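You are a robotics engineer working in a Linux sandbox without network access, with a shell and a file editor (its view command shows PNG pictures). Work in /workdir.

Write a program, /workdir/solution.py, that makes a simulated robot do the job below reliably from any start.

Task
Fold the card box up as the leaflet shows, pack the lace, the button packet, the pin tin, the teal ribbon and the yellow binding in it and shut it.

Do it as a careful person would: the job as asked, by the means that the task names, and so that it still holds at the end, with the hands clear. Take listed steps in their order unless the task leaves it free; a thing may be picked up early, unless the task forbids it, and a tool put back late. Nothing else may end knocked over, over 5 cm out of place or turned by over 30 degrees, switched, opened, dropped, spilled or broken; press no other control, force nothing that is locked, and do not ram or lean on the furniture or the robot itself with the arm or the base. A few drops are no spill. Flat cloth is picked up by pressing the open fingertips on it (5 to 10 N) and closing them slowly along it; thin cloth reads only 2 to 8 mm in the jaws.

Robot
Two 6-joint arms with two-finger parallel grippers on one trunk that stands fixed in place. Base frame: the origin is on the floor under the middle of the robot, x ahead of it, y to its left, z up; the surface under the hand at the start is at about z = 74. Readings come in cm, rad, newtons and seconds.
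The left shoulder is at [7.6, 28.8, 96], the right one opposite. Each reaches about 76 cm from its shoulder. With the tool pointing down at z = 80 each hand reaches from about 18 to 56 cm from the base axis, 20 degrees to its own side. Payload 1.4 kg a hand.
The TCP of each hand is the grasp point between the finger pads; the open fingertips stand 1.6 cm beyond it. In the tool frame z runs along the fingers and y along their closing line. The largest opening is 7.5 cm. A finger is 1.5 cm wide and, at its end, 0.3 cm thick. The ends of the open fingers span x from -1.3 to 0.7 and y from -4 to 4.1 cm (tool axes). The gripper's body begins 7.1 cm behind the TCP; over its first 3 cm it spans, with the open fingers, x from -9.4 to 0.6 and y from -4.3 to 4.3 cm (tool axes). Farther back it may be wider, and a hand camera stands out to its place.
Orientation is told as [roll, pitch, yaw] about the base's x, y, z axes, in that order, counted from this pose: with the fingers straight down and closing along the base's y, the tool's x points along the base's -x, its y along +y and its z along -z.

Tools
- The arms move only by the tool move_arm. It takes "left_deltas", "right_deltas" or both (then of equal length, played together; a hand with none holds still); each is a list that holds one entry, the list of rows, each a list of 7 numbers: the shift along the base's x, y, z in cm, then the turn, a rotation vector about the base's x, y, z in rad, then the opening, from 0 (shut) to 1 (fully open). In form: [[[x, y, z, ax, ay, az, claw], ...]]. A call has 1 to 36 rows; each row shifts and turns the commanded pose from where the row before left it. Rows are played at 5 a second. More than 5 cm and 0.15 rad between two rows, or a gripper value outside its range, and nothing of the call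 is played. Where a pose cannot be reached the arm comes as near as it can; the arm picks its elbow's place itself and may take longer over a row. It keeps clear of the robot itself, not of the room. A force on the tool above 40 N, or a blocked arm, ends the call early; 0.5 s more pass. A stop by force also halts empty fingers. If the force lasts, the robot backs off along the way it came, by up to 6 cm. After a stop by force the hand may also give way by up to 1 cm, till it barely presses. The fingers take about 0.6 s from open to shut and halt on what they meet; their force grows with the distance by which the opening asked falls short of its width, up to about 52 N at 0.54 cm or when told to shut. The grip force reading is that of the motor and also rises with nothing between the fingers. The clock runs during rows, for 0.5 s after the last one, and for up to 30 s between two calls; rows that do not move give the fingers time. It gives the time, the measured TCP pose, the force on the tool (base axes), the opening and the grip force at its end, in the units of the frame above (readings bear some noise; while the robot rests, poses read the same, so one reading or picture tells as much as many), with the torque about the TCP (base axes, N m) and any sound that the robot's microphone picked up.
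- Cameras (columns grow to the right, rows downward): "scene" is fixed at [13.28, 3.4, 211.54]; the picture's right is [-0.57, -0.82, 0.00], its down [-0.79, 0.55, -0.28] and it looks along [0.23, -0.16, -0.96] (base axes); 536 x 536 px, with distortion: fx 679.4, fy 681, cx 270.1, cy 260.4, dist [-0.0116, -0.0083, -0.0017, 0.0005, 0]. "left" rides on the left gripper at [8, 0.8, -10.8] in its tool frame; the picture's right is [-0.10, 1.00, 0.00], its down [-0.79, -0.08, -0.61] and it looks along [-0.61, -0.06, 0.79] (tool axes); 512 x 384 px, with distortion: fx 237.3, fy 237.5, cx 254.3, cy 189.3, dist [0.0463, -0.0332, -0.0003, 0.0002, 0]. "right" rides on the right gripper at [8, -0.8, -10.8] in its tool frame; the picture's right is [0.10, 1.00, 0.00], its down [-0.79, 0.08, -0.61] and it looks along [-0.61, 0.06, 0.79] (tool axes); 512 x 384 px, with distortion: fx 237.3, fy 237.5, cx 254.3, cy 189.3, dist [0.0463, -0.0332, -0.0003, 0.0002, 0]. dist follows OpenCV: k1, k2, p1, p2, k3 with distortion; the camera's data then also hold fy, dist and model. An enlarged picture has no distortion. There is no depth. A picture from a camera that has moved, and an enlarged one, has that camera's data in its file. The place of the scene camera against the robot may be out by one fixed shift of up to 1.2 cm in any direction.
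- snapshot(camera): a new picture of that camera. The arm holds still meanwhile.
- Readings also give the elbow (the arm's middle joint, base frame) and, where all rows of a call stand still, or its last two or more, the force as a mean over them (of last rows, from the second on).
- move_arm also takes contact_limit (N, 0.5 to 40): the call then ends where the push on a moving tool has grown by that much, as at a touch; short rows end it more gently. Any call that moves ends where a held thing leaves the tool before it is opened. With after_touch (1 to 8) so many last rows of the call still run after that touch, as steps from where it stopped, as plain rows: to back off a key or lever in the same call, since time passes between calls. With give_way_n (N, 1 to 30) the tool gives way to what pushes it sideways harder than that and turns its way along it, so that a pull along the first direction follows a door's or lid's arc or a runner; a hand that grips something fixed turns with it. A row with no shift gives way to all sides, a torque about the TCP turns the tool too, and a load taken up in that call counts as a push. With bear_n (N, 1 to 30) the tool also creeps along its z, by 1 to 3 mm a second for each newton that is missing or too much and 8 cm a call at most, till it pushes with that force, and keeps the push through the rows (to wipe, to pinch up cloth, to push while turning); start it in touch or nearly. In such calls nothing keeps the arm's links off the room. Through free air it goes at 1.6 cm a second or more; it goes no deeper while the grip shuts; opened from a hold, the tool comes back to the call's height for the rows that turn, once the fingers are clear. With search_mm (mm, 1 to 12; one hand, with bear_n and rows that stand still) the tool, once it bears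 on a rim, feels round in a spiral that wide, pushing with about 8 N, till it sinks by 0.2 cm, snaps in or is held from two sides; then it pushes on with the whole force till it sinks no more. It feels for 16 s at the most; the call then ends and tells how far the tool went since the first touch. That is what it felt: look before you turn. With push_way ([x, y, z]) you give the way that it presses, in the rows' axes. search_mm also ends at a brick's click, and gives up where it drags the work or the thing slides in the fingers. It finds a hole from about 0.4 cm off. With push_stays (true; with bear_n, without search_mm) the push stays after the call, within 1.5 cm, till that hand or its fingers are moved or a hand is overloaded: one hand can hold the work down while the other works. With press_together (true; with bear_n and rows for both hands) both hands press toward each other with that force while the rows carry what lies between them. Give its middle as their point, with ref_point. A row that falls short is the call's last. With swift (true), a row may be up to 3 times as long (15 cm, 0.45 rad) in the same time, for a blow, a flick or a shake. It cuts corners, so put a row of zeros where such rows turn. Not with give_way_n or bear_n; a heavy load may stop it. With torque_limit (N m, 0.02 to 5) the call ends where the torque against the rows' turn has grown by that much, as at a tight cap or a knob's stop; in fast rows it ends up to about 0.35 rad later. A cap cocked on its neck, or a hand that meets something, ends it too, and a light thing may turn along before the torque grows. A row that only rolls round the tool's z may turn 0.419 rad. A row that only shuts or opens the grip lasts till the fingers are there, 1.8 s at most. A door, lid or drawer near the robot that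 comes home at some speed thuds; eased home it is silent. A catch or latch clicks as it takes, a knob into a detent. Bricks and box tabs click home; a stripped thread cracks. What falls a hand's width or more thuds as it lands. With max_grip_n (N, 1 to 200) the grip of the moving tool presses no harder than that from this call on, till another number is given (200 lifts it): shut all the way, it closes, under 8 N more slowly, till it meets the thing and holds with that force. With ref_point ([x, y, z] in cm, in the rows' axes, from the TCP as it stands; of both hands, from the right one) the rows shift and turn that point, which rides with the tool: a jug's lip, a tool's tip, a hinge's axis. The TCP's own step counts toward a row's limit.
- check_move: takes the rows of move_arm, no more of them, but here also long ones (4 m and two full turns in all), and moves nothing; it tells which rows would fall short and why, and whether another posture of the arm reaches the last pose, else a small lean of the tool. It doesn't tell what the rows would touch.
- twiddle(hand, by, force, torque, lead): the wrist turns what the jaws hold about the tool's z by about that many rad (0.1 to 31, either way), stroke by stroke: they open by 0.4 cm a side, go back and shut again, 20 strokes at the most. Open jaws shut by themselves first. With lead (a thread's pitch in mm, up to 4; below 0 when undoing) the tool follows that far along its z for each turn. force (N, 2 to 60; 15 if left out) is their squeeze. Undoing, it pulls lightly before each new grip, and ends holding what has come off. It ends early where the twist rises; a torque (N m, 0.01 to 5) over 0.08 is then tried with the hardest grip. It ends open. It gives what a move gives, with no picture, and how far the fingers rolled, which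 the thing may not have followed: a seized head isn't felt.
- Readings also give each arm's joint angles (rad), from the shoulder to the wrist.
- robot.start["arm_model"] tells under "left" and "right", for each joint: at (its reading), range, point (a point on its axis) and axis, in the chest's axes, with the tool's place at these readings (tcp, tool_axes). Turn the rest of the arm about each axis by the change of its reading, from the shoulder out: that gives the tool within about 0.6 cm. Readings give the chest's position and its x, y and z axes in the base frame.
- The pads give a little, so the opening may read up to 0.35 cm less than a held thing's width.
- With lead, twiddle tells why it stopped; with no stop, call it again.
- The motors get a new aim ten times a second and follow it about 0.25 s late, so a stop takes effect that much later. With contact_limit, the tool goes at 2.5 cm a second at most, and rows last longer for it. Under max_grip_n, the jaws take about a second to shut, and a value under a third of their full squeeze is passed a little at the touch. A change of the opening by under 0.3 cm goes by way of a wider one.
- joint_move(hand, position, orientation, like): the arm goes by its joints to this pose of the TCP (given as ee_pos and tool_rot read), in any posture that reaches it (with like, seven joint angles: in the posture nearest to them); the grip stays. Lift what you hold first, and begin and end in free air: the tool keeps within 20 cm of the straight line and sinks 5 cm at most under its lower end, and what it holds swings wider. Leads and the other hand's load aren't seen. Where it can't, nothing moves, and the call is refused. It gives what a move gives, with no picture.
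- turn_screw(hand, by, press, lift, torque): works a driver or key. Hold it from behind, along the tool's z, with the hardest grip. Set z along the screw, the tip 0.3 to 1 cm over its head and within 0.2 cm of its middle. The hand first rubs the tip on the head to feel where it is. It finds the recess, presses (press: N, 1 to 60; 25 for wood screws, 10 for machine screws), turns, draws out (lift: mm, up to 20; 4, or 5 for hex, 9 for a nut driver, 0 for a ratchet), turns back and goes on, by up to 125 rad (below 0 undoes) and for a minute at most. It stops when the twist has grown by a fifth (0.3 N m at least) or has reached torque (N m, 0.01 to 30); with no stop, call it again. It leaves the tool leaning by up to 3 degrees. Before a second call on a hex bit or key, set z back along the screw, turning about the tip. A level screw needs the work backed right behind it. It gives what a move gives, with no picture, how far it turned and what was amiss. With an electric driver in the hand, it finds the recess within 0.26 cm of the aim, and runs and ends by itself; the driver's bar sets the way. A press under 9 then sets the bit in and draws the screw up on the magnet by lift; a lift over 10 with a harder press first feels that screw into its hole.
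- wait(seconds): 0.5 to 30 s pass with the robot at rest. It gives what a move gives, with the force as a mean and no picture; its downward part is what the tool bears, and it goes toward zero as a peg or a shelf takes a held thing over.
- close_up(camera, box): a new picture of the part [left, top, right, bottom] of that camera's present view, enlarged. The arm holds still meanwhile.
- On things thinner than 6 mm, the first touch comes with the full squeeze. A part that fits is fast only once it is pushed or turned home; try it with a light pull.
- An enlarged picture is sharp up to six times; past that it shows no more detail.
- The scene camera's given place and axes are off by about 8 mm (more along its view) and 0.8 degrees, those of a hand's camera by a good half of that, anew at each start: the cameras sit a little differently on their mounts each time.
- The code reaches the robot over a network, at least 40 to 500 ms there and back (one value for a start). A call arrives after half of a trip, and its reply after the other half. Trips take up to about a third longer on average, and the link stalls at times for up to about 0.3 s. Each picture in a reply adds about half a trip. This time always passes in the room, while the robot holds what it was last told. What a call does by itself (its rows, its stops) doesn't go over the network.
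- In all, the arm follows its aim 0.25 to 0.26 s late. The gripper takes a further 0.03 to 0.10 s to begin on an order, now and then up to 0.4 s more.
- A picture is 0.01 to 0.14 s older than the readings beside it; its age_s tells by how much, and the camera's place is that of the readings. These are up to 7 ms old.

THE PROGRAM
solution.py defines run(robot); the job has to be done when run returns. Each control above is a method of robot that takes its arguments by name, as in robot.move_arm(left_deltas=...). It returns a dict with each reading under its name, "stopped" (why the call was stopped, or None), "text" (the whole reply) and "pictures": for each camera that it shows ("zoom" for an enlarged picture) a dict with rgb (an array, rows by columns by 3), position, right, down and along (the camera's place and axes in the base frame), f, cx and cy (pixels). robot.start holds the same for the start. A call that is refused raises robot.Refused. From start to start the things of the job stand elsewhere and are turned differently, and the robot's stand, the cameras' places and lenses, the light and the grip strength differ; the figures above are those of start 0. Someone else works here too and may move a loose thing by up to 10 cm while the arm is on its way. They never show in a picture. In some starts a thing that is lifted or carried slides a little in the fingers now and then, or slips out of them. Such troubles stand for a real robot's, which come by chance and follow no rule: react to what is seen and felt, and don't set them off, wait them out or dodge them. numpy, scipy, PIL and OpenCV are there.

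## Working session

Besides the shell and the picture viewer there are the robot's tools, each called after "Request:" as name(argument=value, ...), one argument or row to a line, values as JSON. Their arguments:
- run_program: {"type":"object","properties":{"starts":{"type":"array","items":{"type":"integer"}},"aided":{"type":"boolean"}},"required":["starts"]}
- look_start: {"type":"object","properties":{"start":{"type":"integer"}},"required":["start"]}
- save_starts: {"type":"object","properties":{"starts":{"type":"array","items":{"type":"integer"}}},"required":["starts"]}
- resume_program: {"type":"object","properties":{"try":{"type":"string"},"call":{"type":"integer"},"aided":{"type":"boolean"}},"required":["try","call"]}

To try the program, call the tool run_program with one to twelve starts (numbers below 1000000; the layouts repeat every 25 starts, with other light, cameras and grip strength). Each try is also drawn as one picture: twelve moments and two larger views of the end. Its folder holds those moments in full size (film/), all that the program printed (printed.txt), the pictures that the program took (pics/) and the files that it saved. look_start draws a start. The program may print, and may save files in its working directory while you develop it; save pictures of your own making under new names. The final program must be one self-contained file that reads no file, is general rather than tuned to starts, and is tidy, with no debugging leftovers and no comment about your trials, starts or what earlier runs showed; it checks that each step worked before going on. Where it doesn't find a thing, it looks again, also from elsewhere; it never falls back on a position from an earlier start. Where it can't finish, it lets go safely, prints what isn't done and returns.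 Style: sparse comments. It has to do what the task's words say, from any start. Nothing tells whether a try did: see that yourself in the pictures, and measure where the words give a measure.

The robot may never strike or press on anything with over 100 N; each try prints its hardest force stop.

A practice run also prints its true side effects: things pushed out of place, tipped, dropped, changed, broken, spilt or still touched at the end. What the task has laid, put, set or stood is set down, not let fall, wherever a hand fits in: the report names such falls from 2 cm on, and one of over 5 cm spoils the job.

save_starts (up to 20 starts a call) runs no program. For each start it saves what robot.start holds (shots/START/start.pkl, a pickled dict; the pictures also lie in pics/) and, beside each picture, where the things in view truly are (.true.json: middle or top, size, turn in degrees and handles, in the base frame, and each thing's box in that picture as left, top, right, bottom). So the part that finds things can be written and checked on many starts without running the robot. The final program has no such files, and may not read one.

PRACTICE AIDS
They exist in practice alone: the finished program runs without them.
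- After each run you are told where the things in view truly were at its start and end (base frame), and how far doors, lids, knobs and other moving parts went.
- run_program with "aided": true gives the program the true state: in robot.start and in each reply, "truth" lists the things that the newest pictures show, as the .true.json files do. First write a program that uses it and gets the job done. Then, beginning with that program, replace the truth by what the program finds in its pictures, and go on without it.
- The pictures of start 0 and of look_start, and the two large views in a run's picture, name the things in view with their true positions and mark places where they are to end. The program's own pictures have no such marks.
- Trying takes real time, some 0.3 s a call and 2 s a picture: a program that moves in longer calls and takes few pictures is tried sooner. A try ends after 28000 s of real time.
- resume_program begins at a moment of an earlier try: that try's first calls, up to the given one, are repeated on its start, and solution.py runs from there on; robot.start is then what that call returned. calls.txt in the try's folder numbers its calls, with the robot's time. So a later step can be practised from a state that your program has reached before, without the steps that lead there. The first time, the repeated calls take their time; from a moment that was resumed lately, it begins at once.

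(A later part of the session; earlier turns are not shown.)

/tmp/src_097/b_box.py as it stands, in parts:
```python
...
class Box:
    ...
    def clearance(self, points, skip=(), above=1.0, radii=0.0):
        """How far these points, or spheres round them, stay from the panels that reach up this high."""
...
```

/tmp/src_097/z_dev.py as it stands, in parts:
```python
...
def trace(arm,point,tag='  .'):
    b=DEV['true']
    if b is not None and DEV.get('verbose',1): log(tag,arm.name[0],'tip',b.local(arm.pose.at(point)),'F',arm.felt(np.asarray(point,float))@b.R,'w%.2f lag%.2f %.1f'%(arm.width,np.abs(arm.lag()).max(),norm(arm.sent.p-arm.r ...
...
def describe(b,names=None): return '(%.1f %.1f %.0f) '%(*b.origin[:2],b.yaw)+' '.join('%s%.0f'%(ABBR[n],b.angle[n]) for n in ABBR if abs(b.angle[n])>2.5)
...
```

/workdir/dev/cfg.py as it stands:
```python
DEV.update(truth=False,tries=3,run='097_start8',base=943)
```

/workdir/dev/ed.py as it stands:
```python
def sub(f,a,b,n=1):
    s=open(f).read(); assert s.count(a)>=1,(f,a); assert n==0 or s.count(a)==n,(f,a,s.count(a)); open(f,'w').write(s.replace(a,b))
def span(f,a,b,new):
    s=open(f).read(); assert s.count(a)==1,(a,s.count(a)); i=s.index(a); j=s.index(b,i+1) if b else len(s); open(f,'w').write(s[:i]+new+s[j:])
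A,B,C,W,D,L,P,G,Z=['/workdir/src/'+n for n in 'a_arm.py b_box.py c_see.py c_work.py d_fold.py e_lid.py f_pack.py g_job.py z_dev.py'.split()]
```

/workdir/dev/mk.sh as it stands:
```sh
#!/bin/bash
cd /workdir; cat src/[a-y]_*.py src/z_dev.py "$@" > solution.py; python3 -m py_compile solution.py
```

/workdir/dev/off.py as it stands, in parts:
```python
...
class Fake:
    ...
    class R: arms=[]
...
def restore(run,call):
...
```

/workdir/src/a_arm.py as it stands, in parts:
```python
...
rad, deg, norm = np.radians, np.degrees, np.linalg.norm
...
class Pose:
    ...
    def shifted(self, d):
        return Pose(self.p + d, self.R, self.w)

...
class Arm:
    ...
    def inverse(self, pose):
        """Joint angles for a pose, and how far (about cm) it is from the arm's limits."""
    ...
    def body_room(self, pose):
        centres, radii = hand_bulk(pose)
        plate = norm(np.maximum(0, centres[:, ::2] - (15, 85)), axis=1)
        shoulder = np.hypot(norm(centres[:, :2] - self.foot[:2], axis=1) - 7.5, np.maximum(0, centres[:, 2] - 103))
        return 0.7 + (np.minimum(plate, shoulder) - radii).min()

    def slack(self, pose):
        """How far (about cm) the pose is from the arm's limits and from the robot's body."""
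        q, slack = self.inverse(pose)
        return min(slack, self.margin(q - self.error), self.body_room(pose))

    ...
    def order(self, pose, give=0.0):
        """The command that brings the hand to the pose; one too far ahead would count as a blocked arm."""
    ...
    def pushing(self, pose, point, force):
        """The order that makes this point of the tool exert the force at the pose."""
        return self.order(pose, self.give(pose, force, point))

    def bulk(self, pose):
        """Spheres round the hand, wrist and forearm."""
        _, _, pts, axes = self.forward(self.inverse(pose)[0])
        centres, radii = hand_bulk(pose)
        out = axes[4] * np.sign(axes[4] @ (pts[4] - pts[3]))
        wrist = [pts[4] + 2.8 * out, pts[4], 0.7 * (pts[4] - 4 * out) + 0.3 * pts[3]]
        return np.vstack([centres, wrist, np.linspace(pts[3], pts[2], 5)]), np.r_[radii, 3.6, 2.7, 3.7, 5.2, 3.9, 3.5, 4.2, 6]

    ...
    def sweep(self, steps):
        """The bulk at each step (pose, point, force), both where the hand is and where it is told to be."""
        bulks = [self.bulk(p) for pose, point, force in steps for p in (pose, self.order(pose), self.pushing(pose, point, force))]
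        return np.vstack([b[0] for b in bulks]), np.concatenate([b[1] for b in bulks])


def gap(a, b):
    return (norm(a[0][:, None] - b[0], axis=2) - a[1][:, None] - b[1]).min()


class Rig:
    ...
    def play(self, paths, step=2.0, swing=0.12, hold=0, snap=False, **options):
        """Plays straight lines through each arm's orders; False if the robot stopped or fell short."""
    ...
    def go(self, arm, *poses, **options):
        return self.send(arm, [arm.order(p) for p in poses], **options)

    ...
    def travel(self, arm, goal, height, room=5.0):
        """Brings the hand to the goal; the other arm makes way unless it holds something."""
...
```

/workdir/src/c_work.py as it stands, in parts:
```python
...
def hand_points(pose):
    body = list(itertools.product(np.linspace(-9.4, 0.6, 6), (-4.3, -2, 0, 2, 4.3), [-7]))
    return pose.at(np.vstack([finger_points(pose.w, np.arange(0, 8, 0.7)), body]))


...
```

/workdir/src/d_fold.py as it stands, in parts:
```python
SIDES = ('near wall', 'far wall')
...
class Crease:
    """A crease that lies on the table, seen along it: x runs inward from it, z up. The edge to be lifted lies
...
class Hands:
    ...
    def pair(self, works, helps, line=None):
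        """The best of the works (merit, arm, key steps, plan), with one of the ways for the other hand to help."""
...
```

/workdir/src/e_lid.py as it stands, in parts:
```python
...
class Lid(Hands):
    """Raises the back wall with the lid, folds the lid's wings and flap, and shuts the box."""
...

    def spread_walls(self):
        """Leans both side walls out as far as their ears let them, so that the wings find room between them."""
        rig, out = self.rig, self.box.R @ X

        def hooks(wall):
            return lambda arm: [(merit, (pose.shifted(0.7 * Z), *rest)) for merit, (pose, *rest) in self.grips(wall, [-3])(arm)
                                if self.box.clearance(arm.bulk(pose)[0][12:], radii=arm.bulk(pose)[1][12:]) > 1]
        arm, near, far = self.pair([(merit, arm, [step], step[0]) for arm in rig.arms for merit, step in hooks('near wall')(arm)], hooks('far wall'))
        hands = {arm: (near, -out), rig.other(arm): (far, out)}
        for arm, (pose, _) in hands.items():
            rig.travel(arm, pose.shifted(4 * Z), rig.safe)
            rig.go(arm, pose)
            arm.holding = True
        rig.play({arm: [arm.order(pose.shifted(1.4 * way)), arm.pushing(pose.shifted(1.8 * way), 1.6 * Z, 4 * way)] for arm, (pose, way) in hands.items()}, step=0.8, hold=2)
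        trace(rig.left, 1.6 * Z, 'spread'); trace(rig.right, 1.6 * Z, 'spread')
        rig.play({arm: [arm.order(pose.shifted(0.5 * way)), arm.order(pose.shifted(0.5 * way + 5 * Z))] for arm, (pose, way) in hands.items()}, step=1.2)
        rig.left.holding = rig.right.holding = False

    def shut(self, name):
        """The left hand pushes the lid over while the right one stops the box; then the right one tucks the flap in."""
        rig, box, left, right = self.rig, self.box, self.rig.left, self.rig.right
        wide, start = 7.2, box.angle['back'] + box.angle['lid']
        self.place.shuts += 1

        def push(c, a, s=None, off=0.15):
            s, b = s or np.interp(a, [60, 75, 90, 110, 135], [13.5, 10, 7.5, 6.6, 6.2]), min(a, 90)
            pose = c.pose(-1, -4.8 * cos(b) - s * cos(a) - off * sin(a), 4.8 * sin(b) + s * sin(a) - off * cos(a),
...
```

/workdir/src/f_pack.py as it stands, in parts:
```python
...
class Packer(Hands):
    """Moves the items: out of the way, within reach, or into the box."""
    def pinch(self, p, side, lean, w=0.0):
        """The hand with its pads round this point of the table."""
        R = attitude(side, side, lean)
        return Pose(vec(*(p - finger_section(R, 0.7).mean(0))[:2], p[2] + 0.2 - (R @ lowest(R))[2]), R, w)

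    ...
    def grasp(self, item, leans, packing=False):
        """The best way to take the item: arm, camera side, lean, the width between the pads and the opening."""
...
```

```bash
cd /workdir; python3 - <<'E'
import sys; sys.path.insert(0,'dev')
from ed import *
span(L,"    def spread_walls(self):","    def shut(self, name):",'''    def spread_walls(self):
        """Leans both side walls out as far as their ears let them, so that the wings find room between them."""
        rig, box = self.rig, self.box

        def hooks(arm, wall):
            for camera, lean in itertools.product((-1, 1), (-24, -12, 0, 12, 24)):
                c = Crease(box, wall, 0, camera, lean, 4.8)
                c.point = c.point - 1.5 * box.R @ Y
                pose = c.pose(-1, 2.2, 3.1, -18, 3.6)
                centres, radii = (a[12:] for a in arm.bulk(pose))
                if arm.slack(pose) > 1.5 and min(box.clearance(hand_points(pose), [wall]), box.clearance(centres, radii=radii)) > 0.7:
                    yield -abs(lean) / 25, (pose, Z, 0 * Z)
        _, near, far = self.pair([(merit, rig.left, [step], step[0]) for merit, step in hooks(rig.left, 'near wall')], lambda arm: hooks(arm, 'far wall'))
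        hands = {rig.right: (far, box.R @ X), rig.left: (near, -box.R @ X)}
        for arm, (pose, _) in hands.items():
            rig.travel(arm, pose.shifted(-4 * pose.R[:, 2]), rig.safe, 2)
            rig.go(arm, pose)
            arm.holding = True
        rig.play({arm: [arm.order(pose.shifted(1.2 * out)), arm.pushing(pose.shifted(1.6 * out), 1.6 * Z, 4 * out)] for arm, (pose, out) in hands.items()}, step=0.8, hold=2)
        trace(rig.left, 1.6 * Z, 'spread'); trace(rig.right, 1.6 * Z, 'spread')
        rig.play({arm: [arm.order(pose.shifted(0.4 * out - up * pose.R[:, 2])) for up in (0, 6)] for arm, (pose, out) in hands.items()}, step=1.2)
        rig.left.holding = rig.right.holding = False

''')
E
cat > /tmp/y.py <<'E'
import sys; sys.path.insert(0,'dev')
from off import *
for run,call in (('097_start14',808),('097_start14',898),('097_start8',943)):
    place=restore(run,call); L=Lid(place)
    def stop(*a,**k): raise KeyboardInterrupt
    place.rig.travel=stop
    try: L.spread_walls()
    except KeyboardInterrupt: pass
place=restore('097_start17',691); P=Packer(place); item=place.items['button packet']; print(item.p,item.yaw,place.edge)
g=P.grasp(item,(15,22,30,37),True); arm=g[0]; print(g[1:])
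pose=P.pinch(item.p,g[1],g[2],g[4])
for dz in (6.5,4,3,0):
    o=arm.order(pose.shifted(dz*Z)); c,r=arm.bulk(o); print(dz,arm.body_room(o),deg(arm.inverse(o)[0]),'cam',c[17]); 
print(np.c_[c,r]); print(arm.foot)
E
python3 /tmp/y.py; bash dev/mk.sh dev/cfg.py
```

```text
Traceback (most recent call last):
  File "/tmp/y.py", line 7, in <module>
    try: L.spread_walls()
         ~~~~~~~~~~~~~~^^
  File "<string>", line 112, in spread_walls
  File "<string>", line 111, in pair
off.Trouble: the hands cannot both reach the box
```

Request:
resume_program(
  try="097_start8",
  call=943,
  aided=true,
)

```text
start 8: the program ran to its end; ended at 1967 s after 251 calls; force stops 1, the hardest at 40 N; side effects: none; picture: runs/102_start8/film.png
truly, at the start (base frame, cm): card box middle [51.1, 7.8, 74.1], turned 7.0 degrees; lace middle [51.8, 53.5, 74.9], turned -110.0 degrees; card box inside top [51.1, 8.0, 74.3], turned 7.0 degrees; button packet middle [64.3, 50.9, 74.9], turned -59.0 degrees; pin tin middle [44.9, -18.5, 74.9], turned 89.0 degrees; teal ribbon middle [62.5, -16.9, 74.9], turned -15.0 degrees; yellow binding middle [56.0, -24.5, 74.9], turned 96.0 degrees; card box left lid wing middle [38.0, 27.3, 74.1], turned to 0.0 degrees (shut 90.0, open 0.0); card box lid flap middle [47.3, 37.8, 74.1], turned to 0.0 degrees (shut 90.0, open 0.0); card box lid middle [48.5, 28.3, 74.1], turned to 0.0 degrees (shut 90.0, open 0.0); card box left back ear middle [38.4, 16.8, 74.1], turned to 0.0 degrees (shut 90.0, open 0.0)
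truly, at the end (base frame, cm): card box middle [40.6, -9.1, 74.2], turned 13.0 degrees; lace middle [36.4, -13.4, 75.2], turned -162.0 degrees; card box inside top [40.5, -8.9, 74.3], turned 13.0 degrees; button packet middle [40.0, -5.4, 75.2], turned -77.0 degrees; pin tin middle [44.6, -11.1, 75.2], turned 23.0 degrees; teal ribbon middle [34.7, -7.2, 75.2], turned -13.0 degrees; yellow binding middle [45.2, -4.7, 75.2], turned 103.0 degrees; card box lid flap middle [35.3, 14.3, 88.1], turned to 53.7 degrees (shut 90.0, open 0.0); card box right lid wing middle [45.4, 9.8, 82.7], turned to 83.7 degrees (shut 90.0, open 0.0); card box lid middle [36.5, 8.8, 81.1], turned to 15.4 degrees (shut 90.0, open 0.0); card box wall top middle [42.3, -16.8, 78.9], turned to 95.0 degrees (shut 90.0, open 0.0); card box left lid wing middle [28.1, 5.9, 82.7], turned to 83.9 degrees (shut 90.0, open 0.0); card box left front ear middle [36.2, -18.1, 76.6], turned to 89.6 degrees (shut 90.0, open 0.0); card box front wall middle [42.4, -17.1, 76.6], turned to 89.4 degrees (shut 90.0, open 0.0); card box inner wall middle [42.2, -16.4, 76.5], turned to 84.2 degrees (shut 90.0, open 0.0); card box left side middle [31.7, -11.1, 76.6], turned to 89.8 degrees (shut 90.0, open 0.0)
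truly, parts that move: card box left lid wing turns from 90 (shut) to 0 (open) degrees: 0 at the start, 0 to 164.7 on the way, 83.9 at the end; card box lid flap turns from 90 (shut) to 0 (open) degrees: 0 at the start, -20.9 to 109.8 on the way, 53.7 at the end; card box lid turns from 90 (shut) to 0 (open) degrees: 0 at the start, -1.8 to 42.1 on the way, 15.4 at the end; card box left back ear turns from 90 (shut) to 0 (open) degrees: 0 at the start, -36.2 to 165.7 on the way, 87.5 at the end; card box back wall turns from 90 (shut) to 0 (open) degrees: -0 at the start, -1.4 to 90.6 on the way, 25 at the end; card box right lid wing turns from 90 (shut) to 0 (open) degrees: 0 at the start, 0 to 162.3 on the way, 83.7 at the end; card box right back ear turns from 90 (shut) to 0 (open) degrees: 0 at the start, -14.1 to 169.7 on the way, 89.7 at the end; card box left side turns from 90 (shut) to 0 (open) degrees: 0 at the start, -0.4 to 149.3 on the way, 89.8 at the end
Not done: pack lace does not succeed
```

```bash
cd /workdir; grep -v "^low\|^pin" runs/102_start8/log.txt | sed 's/nF90?* fF90?* //; s/  */ /g' | cut -c1-170 | head -70
```

```text
 look1 mis 0.00 off [-1.52 0.85] 0.5 
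== resumed | call 948 t1600 cpu1 (39.9 -10.1 12) nW89 fW91? nB88? fB90? F90 I179 B32? nw84 fw84 fl55
 seen teal ribbon [-0.14 -0.36] 
 picked teal ribbon 4.90 of 5.0, level -0.13
 over slot: box [ 0.11 0.03 -0.1 ] 0.0 slip -0.11 shift [0.11 0.03 0. ]
put r tip [-6.91 4.28 0.39] F [ 2.61 0.59 -6.54] w4.90 lag0.04 1.0 (39.9 -10.1 12) nW89 fW91? nB88 fB90 F90 I179 B32 nw84? fw84? fl55
 look2 mis 0.01 off [-1.52 0.9 ] 0.5 
== pack teal ribbon | call 978 t1638 cpu3 (39.9 -10.1 12) nW89 fW91? nB88? fB90? F90 I179 B32? nw84 fw84 fl55
 seen yellow binding [-0.12 -0.58] 
 picked yellow binding 4.93 of 5.0, level -0.05
 over slot: box [ 0.13 0.02 -0.05] 0.3 slip 0.05 shift [0.12 0.05 0. ]
put r tip [3.86 4.45 0.39] F [ 1.97 0.31 -3.86] w4.93 lag0.04 0.9 (39.9 -10.1 12) nW89 fW91 nB88 fB90 F90 I179 B32 nw84? fw84? fl55
 look3 mis 0.01 off [-1.52 0.9 ] 0.8 
== pack yellow binding | call 1008 t1679 cpu5 (39.9 -10.1 12) nW89 fW91? nB88? fB90? F90 I179 B32? nw84 fw84 fl55
shut -1 -10 1 20
pushed l tip [-1.29 4.53 9.69] F [ 0.09 -6.42 -7.85] w7.19 lag0.08 2.9 (40.1 -10.7 12) nW89? fW91? B91 L41 nw84? fw84 fl55?
TROUBLE the lid meets something
 look4 mis 0.01 off [-1.57 0.8 ] 0.5 L-10 fw+7 fl-44
== shut lid | call 1022 t1713 cpu9 (40.0 -10.5 12) nW89 fW91? nB88? fB90? F90 I179 B91? L17 nw84 fw84 fl54
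took r tip [7.91 1.12 3.88] F [0.47 0.18 0.59] w0.25 lag0.06 0.6 (39.8 -10.6 12) nW89? fW91 nB88? fB90 F90 I179 B42 L17? nw84? fw84 fl54
 look5 mis 0.04 off [-1.5 0.8] 1.1 L-16 fw+7 fl-44
== move box | call 1037 t1741 cpu9 (40.2 -10.0 11) nW89 fW91? nB88? fB90? F90 I179 B41? L16 nw84 fw84 fl54
pair left hold [ 0.12 -2.37 1.85] [-0.12 0.21 -0.97] room 4.1 merit 4.4
grip l tip [-1.81 21.43 18.29] F [ 2.09 -3.95 -4.01] w0.18 lag0.04 0.9 (40.2 -10.1 11) fl10
NOTE ['stopped in row 16 (right hand): the force on the tool passed its limit at 40 N (the readings are from after the stop); the commanded pose is now the measured one']
twisted l tip [-1.72 24.24 12.63] F [0. 0. 0.] w0.18 lag0.00 0.0 (40.3 -10.0 12) fl99
adrift right [-0.01 0.09 0.54] [-0.05 -0.24 -0.82 1.25 -0.42 0.06]
adrift left [-0.06 -0.06 0.28] [ 0.19 0.02 -0.64 0.69 0.15 0.14]
 look6 mis 0.08 off [-1.52 0.9 ] 0.5 L-16 fw+7 fl-83
== fold_flap flap | call 1059 t1779 cpu12 (40.5 -10.0 12) nW89 fW91? nB88? fB90? F90 I179 B41? L16 nw84 fw84 fl47
pair left hold [ 3.26 -2.23 1.96] [-0.22 0.41 -0.88] room 5.1 merit 3.6
grip l tip [-1.45 23.81 16.4 ] F [ 2.39 -4.87 -3.99] w0.19 lag0.01 0.5 (40.7 -10.2 12) fl-7
twisted l tip [-1.5 24.27 11.81] F [-0.18 1.78 0.38] w0.20 lag0.07 0.9 (40.7 -10.2 12) fl109
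 look7 mis 0.02 off [-1.47 0.9 ] -0.2 L-15 fw+7
== fold_flap flap | call 1077 t1817 cpu14 (40.6 -10.2 12) nW89 fW91? nB88? fB90? F90 I179 B24? L16 nw84 fw84 fl54
 seen lace [ 1.67 -0.26] -2
 look8 mis 0.02 off [-1.47 0.55] -0.6 L-14 fw+7
== pack lace | call 1090 t1833 cpu16 (40.7 -10.5 13) nW89 fW91? nB88? fB90? F90 I179 B24? L15 nw84 fw84 fl54
 seen lace [1.7 0.19] -3
 look9 mis 0.02 off [-1.4 0.45] 0.0 L-14 fw+7
== pack lace | call 1104 t1850 cpu17 (41.1 -10.3 14) nW90 fW91? nB88? fB90? F89 I179 B25? L15 nw84 fw84 fl54
 seen lace [1.71 0.24] -4
 look10 mis 0.02 off [-1.4 0.4] 0.3 L-14 fw+7
== pack lace | call 1118 t1867 cpu19 (41.2 -10.2 14) nW90 fW91? nB88? fB90? F89 I179 B25? L15 nw84 fw84 fl54
 seen lace [1.69 0.47] -2
 look11 mis 0.02 off [-1.35 0.5 ] 0.1 L-14 fw+7
== pack lace | call 1133 t1885 cpu21 (41.4 -10.0 15) nW90 fW91? nB88? fB90? F89 I179 B25? L15 nw84 fw84 fl54
 seen lace [1.68 0.28] -4
 look12 mis 0.02 off [-1.3 0.4] -0.0 L-14 fw+7
== pack lace | call 1148 t1903 cpu22 (41.6 -9.9 16) nW90 fW91? nB88? fB90? F89 I179 B25? L15 nw84 fw84 fl54
 seen lace [1.56 0.54] -1
 look13 mis 0.02 off [-1.35 0.45] -0.4 L-14 fw+7
== pack lace | call 1163 t1920 cpu24 (41.8 -9.8 18) nW90 fW91? nB88? fB90? F89 I179 B25? L15 nw84 fw84 fl54
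took r tip [ 8.06 -1.16 3.89] F [-0.14 0.23 0.68] w0.25 lag0.01 0.3 (41.7 -9.8 17) nW90? fW91 nB88? fB90 F89 I179 B25 L15? nw84? fw84 fl54
 look14 mis 0.02 off [-1.38 0.45] -0.4 L-14 fw+7
== move box | call 1179 t1949 cpu25 (40.3 -9.4 11) nW90 fW91? nB88? fB90? F89 I179 B25? L15 nw84 fw84 fl54
 seen lace [1.74 0.56] -1
 look15 mis 0.02 off [-1.38 0.35] -0.3 L-14 fw+7
== pack lace | call 1193 t1966 cpu27 (40.6 -9.1 13) nW90 fW91? nB88? fB90? F89 I179 B25? L15 nw84 fw84 fl54
GIVEN UP pack lace does not succeed
```

```bash
cd /workdir; cat > /tmp/y.py <<'E'
import sys; sys.path.insert(0,'dev')
from off import *
for run,call in (('097_start14',808),('097_start14',898),('097_start8',943),('097_start15',None),('097_start18',None),('097_start19',None),('097_start10',None)):
    call=call or sorted(int(f.split('state')[1][:-4]) for f in glob.glob('runs/%s/state*.pkl'%run))[-2]
    place=restore(run,call); L=Lid(place); box=place.box; print(describe(box)); l,r=place.rig.arms
    def opts(arm,wall):
        out=[]
        for v,camera,lean,roll in itertools.product((-3,-1.5,0,1.5),(-1,1),(-24,-12,0,12,24),(0,-9,-18)):
            c=Crease(box,wall,0,camera,lean,4.8); c.point=c.point+box.R@(0,v,0)
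            pose=c.pose(-1,2.2,3.1,roll,3.6); b=arm.bulk(pose)
            if arm.slack(pose)>1.5 and box.clearance(hand_points(pose),[wall])>0.7 and box.clearance(b[0][12:],radii=b[1][12:])>0.7: out.append(((v,camera,lean,roll),arm.sweep([(pose,Z,0*Z)])))
        return out
    A_,B_=opts(l,SIDES[0]),opts(r,SIDES[1])
    G=sorted([(round(gap(a[1],b[1]),1),a[0],b[0]) for a in A_ for b in B_ if a[0][0]==b[0][0]],reverse=True)
    print(len(A_),len(B_),G[:2],[a[0] for a in A_ if a[0][0]==-1.5])
E
python3 /tmp/y.py | sed 's/np.float64//g'
```

```text
(40.0 -9.0 12) nW89 fW89 nF90 fF90 nB86 fB90 F90 I180 B29 nw90 fw86 fl55
29 55 [((7.2), (1.5, 1, 24, -18), (1.5, -1, -24, 0)), ((6.9), (0, 1, 24, -18), (0, -1, -24, 0))] [(-1.5, 1, 12, 0), (-1.5, 1, 12, -9), (-1.5, 1, 12, -18), (-1.5, 1, 24, 0), (-1.5, 1, 24, -9), (-1.5, 1, 24, -18)]
(39.1 -8.8 11) nW89 fW89 nF90 fF90 nB100 fB96 F90 I180 B46 L26 nw80 fw81 fl77
10 44 [((4.5), (-1.5, 1, 12, -18), (-1.5, -1, -12, 0)), ((4.0), (-3, 1, 12, -18), (-3, -1, -12, 0))] [(-1.5, 1, 0, -18), (-1.5, 1, 12, 0), (-1.5, 1, 12, -18)]
(38.4 -9.3 12) nW89 fW89 nF90 fF90 nB89 fB91 F90 I180 B32 nw87 fw84 fl55
30 69 [((7.3), (1.5, 1, 24, -18), (1.5, -1, -24, 0)), ((7.0), (0, 1, 24, -18), (0, -1, -24, 0))] [(-1.5, 1, 0, -18), (-1.5, 1, 12, 0), (-1.5, 1, 12, -9), (-1.5, 1, 12, -18), (-1.5, 1, 24, 0), (-1.5, 1, 24, -9), (-1.5, 1, 24, -18)]
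(38.6 -8.7 11) nW89 fW89 nF90 fF90 nB88 fB91 F90 I180 B32 nw87 fw84 fl55
32 66 [((7.4), (1.5, 1, 24, -18), (1.5, -1, -24, 0)), ((7.2), (0, 1, 24, -18), (0, -1, -24, 0))] [(-1.5, 1, 0, -9), (-1.5, 1, 0, -18), (-1.5, 1, 12, 0), (-1.5, 1, 12, -9), (-1.5, 1, 12, -18), (-1.5, 1, 24, 0), (-1.5, 1, 24, -9), (-1.5, 1, 24, -18)]
(39.8 -8.7 12) nW89 fW89 nF90 fF90 nB91 fB90 F90 I180 B31 nw83 fw86 fl55
30 55 [((7.4), (1.5, 1, 24, -18), (1.5, -1, -24, 0)), ((7.1), (0, 1, 24, -18), (0, -1, -24, 0))] [(-1.5, 1, 0, -18), (-1.5, 1, 12, 0), (-1.5, 1, 12, -9), (-1.5, 1, 12, -18), (-1.5, 1, 24, 0), (-1.5, 1, 24, -9), (-1.5, 1, 24, -18)]
(39.1 -9.4 12) nW89 fW89 nF90 fF90 nB85 fB89 F90 I180 B32 nw90 fw81 fl55
30 62 [((7.1), (1.5, 1, 24, -18), (1.5, -1, -24, 0)), ((6.9), (0, 1, 24, -18), (0, -1, -24, 0))] [(-1.5, 1, 0, -18), (-1.5, 1, 12, 0), (-1.5, 1, 12, -9), (-1.5, 1, 12, -18), (-1.5, 1, 24, 0), (-1.5, 1, 24, -9), (-1.5, 1, 24, -18)]
(38.2 -8.2 12) nW89 fW89 nF90 fF90 nB90 fB93 F90 I180 B32 nw89 fw85 fl55
33 66 [((8.0), (1.5, 1, 24, -18), (1.5, -1, -24, 0)), ((7.8), (0, 1, 24, -18), (0, -1, -24, 0))] [(-1.5, 1, 0, -9), (-1.5, 1, 0, -18), (-1.5, 1, 12, 0), (-1.5, 1, 12, -9), (-1.5, 1, 12, -18), (-1.5, 1, 24, 0), (-1.5, 1, 24, -9), (-1.5, 1, 24, -18)]
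```

```bash
cd /workdir && wc -l src/*.py && cat dev/cfg.py && cat src/e_lid.py
```

```text
   414 src/a_arm.py
   108 src/b_box.py
   346 src/c_see.py
   154 src/c_work.py
   455 src/d_fold.py
   192 src/e_lid.py
   203 src/f_pack.py
   136 src/g_job.py
    97 src/z_dev.py
  2105 total
DEV.update(truth=False,tries=3,run='097_start8',base=943)


class Flap:
    """A wing or the flap of the standing lid, taken between the fingers."""

    def __init__(self, box, name, back=0.0):
        _, hinge, out, _ = PANELS[name]
        R, t = box.changed({'back': -back}).frames()['lid']
        self.out, self.normal, self.up = R @ (*out, 0), R @ Z, R @ Y
        self.point = R @ (hinge[0], 28.25 if name == 'flap' else 25.2, 0) + t

    def axes(self, a):
        return self.out * cos(a) + self.normal * sin(a), self.normal * cos(a) - self.out * sin(a)

    def wing(self, a, tilt, w, r=2.9, lift=0.0):
        """From above, the camera on the side of the crease."""
        radial, _ = self.axes(a)
        z, x = -self.up * cos(tilt) - radial * sin(tilt), self.up * sin(tilt) - radial * cos(tilt)
        return Pose.placing(1.6 * Z, self.point + r * radial + lift * self.up, np.c_[x, np.cross(z, x), z], w)

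    def flap(self, a, tilt, w, side, along=0.0, r=1.3):
        radial, _ = self.axes(a)
        axis = np.cross(self.up, self.normal)
        z, x = -radial * cos(tilt) - axis * sin(tilt), side * (radial * sin(tilt) - axis * cos(tilt))
        return Pose.placing(1.6 * Z, self.point + r * radial + along * axis, np.c_[x, np.cross(z, x), z], w)


class Lid(Hands):
    """Raises the back wall with the lid, folds the lid's wings and flap, and shuts the box."""

    def tray_pins(self, states=()):
        return self.pins([self.box.at(u, v, THICK) for u in (-5, -2.5, 0, 3) for v in (-4, -2, 0)], 21, states=states)

    def raise_back(self, name):
        rig, box = self.rig, self.box
        if box.angle[name] < 14:
            self.loosen(name, [(u, 10.9) for u in (-1.5, 0, 1.5)], SIDES, 52, (-5.5, -4.5, -3.5))

        def behind(c, a):
            r, w = np.interp(a, [0, 15, 40, 70, 97, 120], [22.8, 22.3, 20.5, 19.5, 19, 17.5]), np.interp(a, [40, 90], [OPEN, 4])
            return c.pose(1, -r * cos(a), max(0.5, r * sin(a)), np.interp(a, [40, 95, 120], [-50, -35, -30]), w), c.tip(1, w), c.force(a, 0, 25 * (a > 10))
        creases = [Crease(box, name, along, camera, 0, 24.05) for along in (-3, 0, 3) for camera in (-1, 1)]
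        arm, c, hold = self.pair([(0, rig.left, [behind(c, a) for a in (0, 40, 70, 90, 106)], c) for c in creases],
                                 self.tray_pins([box.changed({'back': 90 - box.angle['back'], 'lid': 22 - box.angle['lid']})]))
        start = behind(c, 0)[0]
        self.set_up(arm, start.shifted(3.5 * c.out), hold, 21)
        rig.go(arm, start.shifted(3.5 * c.out), start)
        rig.send(arm, [arm.pushing(*behind(c, a)) for a in (10, 20, 30, 40, 55, 70, 85, 97, 106)], step=1.5, swing=0.08)
        trace(arm, c.tip(1, arm.width), 'raised')
        last = behind(c, 42)[0]
        rig.go(arm, *[behind(c, a)[0] for a in (95, 80, 65, 50)], last, last.shifted(-6 * last.R[:, 2]), step=2.5, swing=0.1)

    def twist(self, start, way, back, away):
        """Holds the tray with the right hand; the left one grips at the start, turns along the way, and lets go at the end of the way back.
        True if the card was still in the fingers at the end of the way."""
        rig = self.rig
        arm, _, hold = self.pair([(0, rig.left, [(pose, Z, 0 * Z) for pose in (start, *way[1::2])], None)], self.tray_pins())
        self.pin(rig.right, hold, 21)
        rig.travel(arm, start.shifted(away[0]), rig.safe + 1)
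        rig.go(arm, start)
        rig.settle(arm, start, 1)
        rig.send(arm, [arm.sent.opened(0)], hold=2, max_grip_n=200)
        trace(arm, 1.6 * Z, 'grip')
        held = arm.width > 0.08
        if held:
            held = rig.go(arm, *way, step=1.0, swing=0.11) and arm.width > 0.08
            trace(arm, 1.6 * Z, 'twisted')
            rig.go(arm, *back, step=1.2, swing=0.12)
        end = arm.sent
        rig.send(arm, [end.opened(3.5)], snap=True, hold=2)
        rig.send(arm, [end.opened(3.5).shifted(away[1])])
        return held

    def fold_wing(self, name):
        box, arm = self.box, self.rig.left
        flap, rise, far = Flap(box, name), 50 - box.angle['back'] - box.angle['lid'], name == 'far wing'
        rest = box.angle[name]

        def ease(a, tilt):
            return min(4, *(arm.slack(flap.wing(a, tilt, 5, lift=lift)) for lift in (0, 4))) - abs(a - rest) / 10 - abs(tilt - 10) / 30
        first, tilt = max(itertools.product(np.clip(rest + vec(0, 10, 20, 30, 40), 10, 90), (0, 10, 20, 30)), key=lambda k: ease(*k))

        def grip(a, w=0):
            raised = Flap(box, name, -np.interp(a, [first, 100, 150], [0, rise, rise - 8]))
            return raised.wing(a, np.interp(a, [max(40, first), 150], [tilt, 42 if far else 32]), w)
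        way = [grip(a) for a in (45, 75, 105, 130, 145, 155, 163, 163 if far else 175) if a > first]
        self.twist(grip(first, 6), way, [grip(a) for a in (140, 110, 85)], (4 * flap.up, 6 * Flap(box, name, -rise).up))

    def fold_flap(self, name):
        """The cameras see the folded flap poorly, so its angle is given where the grip tells it."""
        box = self.box
        lean, first = box.angle['back'] + box.angle['lid'] - 35, max(0, box.angle[name])

        def grip(a, w=0, r=1.3):
            return Flap(box, name, np.interp(a, [first + 20, 100], [0, lean])).flap(a, -30, w, 1, 0, r)
        if self.twist(grip(first, 6), [grip(a) for a in (25, 50, 75, 100, 110) if a > first], [grip(85), grip(60)],
                      (grip(first, 0, 6).p - grip(first).p, grip(60, 0, 7).p - grip(60).p)):
            return {name: 55}

    def spread_walls(self):
        """Leans both side walls out as far as their ears let them, so that the wings find room between them."""
        rig, box = self.rig, self.box

        def hooks(arm, wall):
            for camera, lean in itertools.product((-1, 1), (-24, -12, 0, 12, 24)):
                c = Crease(box, wall, 0, camera, lean, 4.8)
                c.point = c.point - 1.5 * box.R @ Y
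                pose = c.pose(-1, 2.2, 3.1, -18, 3.6)
                centres, radii = (a[12:] for a in arm.bulk(pose))
                if arm.slack(pose) > 1.5 and min(box.clearance(hand_points(pose), [wall]), box.clearance(centres, radii=radii)) > 0.7:
                    yield -abs(lean) / 25, (pose, Z, 0 * Z)
        _, near, far = self.pair([(merit, rig.left, [step], step[0]) for merit, step in hooks(rig.left, 'near wall')], lambda arm: hooks(arm, 'far wall'))
        hands = {rig.right: (far, box.R @ X), rig.left: (near, -box.R @ X)}
        for arm, (pose, _) in hands.items():
            rig.travel(arm, pose.shifted(-4 * pose.R[:, 2]), rig.safe, 2)
            rig.go(arm, pose)
            arm.holding = True
        rig.play({arm: [arm.order(pose.shifted(1.2 * out)), arm.pushing(pose.shifted(1.6 * out), 1.6 * Z, 4 * out)] for arm, (pose, out) in hands.items()}, step=0.8, hold=2)
        trace(rig.left, 1.6 * Z, 'spread'); trace(rig.right, 1.6 * Z, 'spread')
        rig.play({arm: [arm.order(pose.shifted(0.4 * out - up * pose.R[:, 2])) for up in (0, 6)] for arm, (pose, out) in hands.items()}, step=1.2)
        rig.left.holding = rig.right.holding = False

    def shut(self, name):
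        """The left hand pushes the lid over while the right one stops the box; then the right one tucks the flap in."""
        rig, box, left, right = self.rig, self.box, self.rig.left, self.rig.right
        wide, start = 7.2, box.angle['back'] + box.angle['lid']
        self.place.shuts += 1

        def push(c, a, s=None, off=0.15):
            s, b = s or np.interp(a, [60, 75, 90, 110, 135], [13.5, 10, 7.5, 6.6, 6.2]), min(a, 90)
            pose = c.pose(-1, -4.8 * cos(b) - s * cos(a) - off * sin(a), 4.8 * sin(b) + s * sin(a) - off * cos(a),
                          np.interp(a, [90, 110, 135, 160], [-55, -50, -48, -38]), wide)
            return pose, c.tip(-1, wide), np.interp(a, [40, 90], [0, 24]) / s * (Z * cos(a) - c.out * sin(a))

        def corner(f, ajar, flap):
            """One fingertip on the lid, the other on the flap and above the front wall."""
            d, top, r = ajar - flap, vec(16.3 - 12.3 * cos(ajar), 4.95 + 12.3 * sin(ajar)), min(2.9, 15.29 * sin(ajar) - 0.55)
            across = top - (16.3 - 15.29 * cos(ajar) - r * cos(d) + 0.15 * sin(d), 4.8 + 15.29 * sin(ajar) + r * sin(d) + 0.15 * cos(d))
            force = np.interp(flap, [55, 110], [0, 13]) / 2.9 * (f.out * sin(d) - Z * cos(d)) * (ajar > 10) - (1.5 if ajar > 10 else 2.5) * Z
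            return f.pose(-1, *top, -bearing(across), norm(across)), f.tip(1, norm(across)), force

        def easiest(arm, crease, poses):
            options = [Crease(box, crease, 0, camera, lean, 1) for camera in (-1, 1) for lean in (-20, -10, 0, 10, 20)]
            return max(options, key=lambda c: min(map(arm.slack, poses(c))) - abs(c.lean) / 10)
        c = easiest(left, 'back', lambda c: [push(c, a)[0] for a in (35, 60, 90, 135, 160)])
        f = easiest(right, 'front', lambda f: [f.pose(0, -0.3, 3.3, -45, 0), corner(f, 30, 45)[0], corner(f, 10, 112)[0]])
        log('shut', c.camera, c.lean, f.camera, f.lean)
        backstop, ajar = c.pose(1, -0.2, 3.3, -50, wide), 31 if start < 140 else np.clip(181 - start, 12, 31)
        if start < 140:
            with contextlib.suppress(Trouble):
                self.spread_walls()
            stop, start = f.pose(0, -0.5, 3.3, -45, 0), start - max(0, box.angle['lid']) / 4
            rig.travel(right, stop.shifted(f.out), TABLE + 8)
            rig.go(right, stop)
            rig.settle(right, stop, 1)
            right.holding = True
            first = push(c, start, 13.5, 2.5)[0]
            rig.travel(left, first.shifted(6 * c.out), rig.safe)
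            rig.go(left, first)
            rig.send(left, [left.pushing(*push(c, a)) for a in (start + 5, 60, 75, 90, 105, 115, 125, 135, 145, 152) if a > start], step=1.5, swing=0.08)
            trace(left, c.tip(-1, wide), 'pushed')
            if norm(left.pose.p - push(c, 152)[0].p) > 1.8 or norm(left.felt(c.tip(-1, wide))) > 9.5:
                rig.go(left, *[push(c, a)[0] for a in (125, 105, 90, 75)], push(c, 70, 12, 4)[0], step=2.0)
                raise Trouble('the lid meets something')
            rig.go(right, f.pose(0, -4, 4, -45, 0), f.pose(0, -5, 14, -35, 0), corner(f, ajar, 48)[0].shifted(3 * Z), step=2.5)
        else:
            rig.travel(left, backstop.shifted(1.5 * c.out), rig.safe)
            left.holding = True
            rig.travel(right, corner(f, ajar, 48)[0].shifted(3 * Z), rig.safe, 0)
        rig.go(right, corner(f, ajar, 48)[0], step=2.5)
        rig.go(left, backstop)
        rig.follow(right, [corner(f, ajar, 60), corner(f, ajar, 85)])
        rig.bear(left, backstop, c.tip(1, wide), -2.5 * c.out)
        steps = [step for step in ((29, 118), (24, 118), (19, 116), (15, 114), (11, 110), (8.5, 98), (6.5, 85)) if step[0] < ajar]
        rig.follow(right, [corner(f, *step) for step in ((ajar, 105), *steps)], limit=14)
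        here = right.pose.opened(right.sent.w)
        rig.play({left: [left.order(backstop.shifted(0.3 * c.out))] * 2, right: [right.order(here), right.order(here.shifted(-4 * here.R[:, 2]))]}, step=1.0)
        trace(right, 1.6 * Z, 'off')
        self.press_lid(f)
        rig.go(left, left.pose.shifted(2 * c.out + 0.5 * Z).opened(wide))

    def press_lid(self, f):
        rig, arm = self.rig, self.rig.right
        flush = f.pose(0, 4.5, 4.95, -5, 0)
        rig.go(arm, arm.pose.opened(0).shifted(3 * Z), flush.shifted(6 * Z), snap=True)
        rig.go(arm, flush, step=0.8)
        for _ in range(3):
            above = (arm.pose.p - flush.p)[2]
            trace(arm, f.tip(0, 0), 'flush')
            if 0.12 < above < 2:
                rig.send(arm, [arm.sent.shifted(-min(above, 0.6) * Z)], step=0.5)
        rig.let_up(arm, 4)
```

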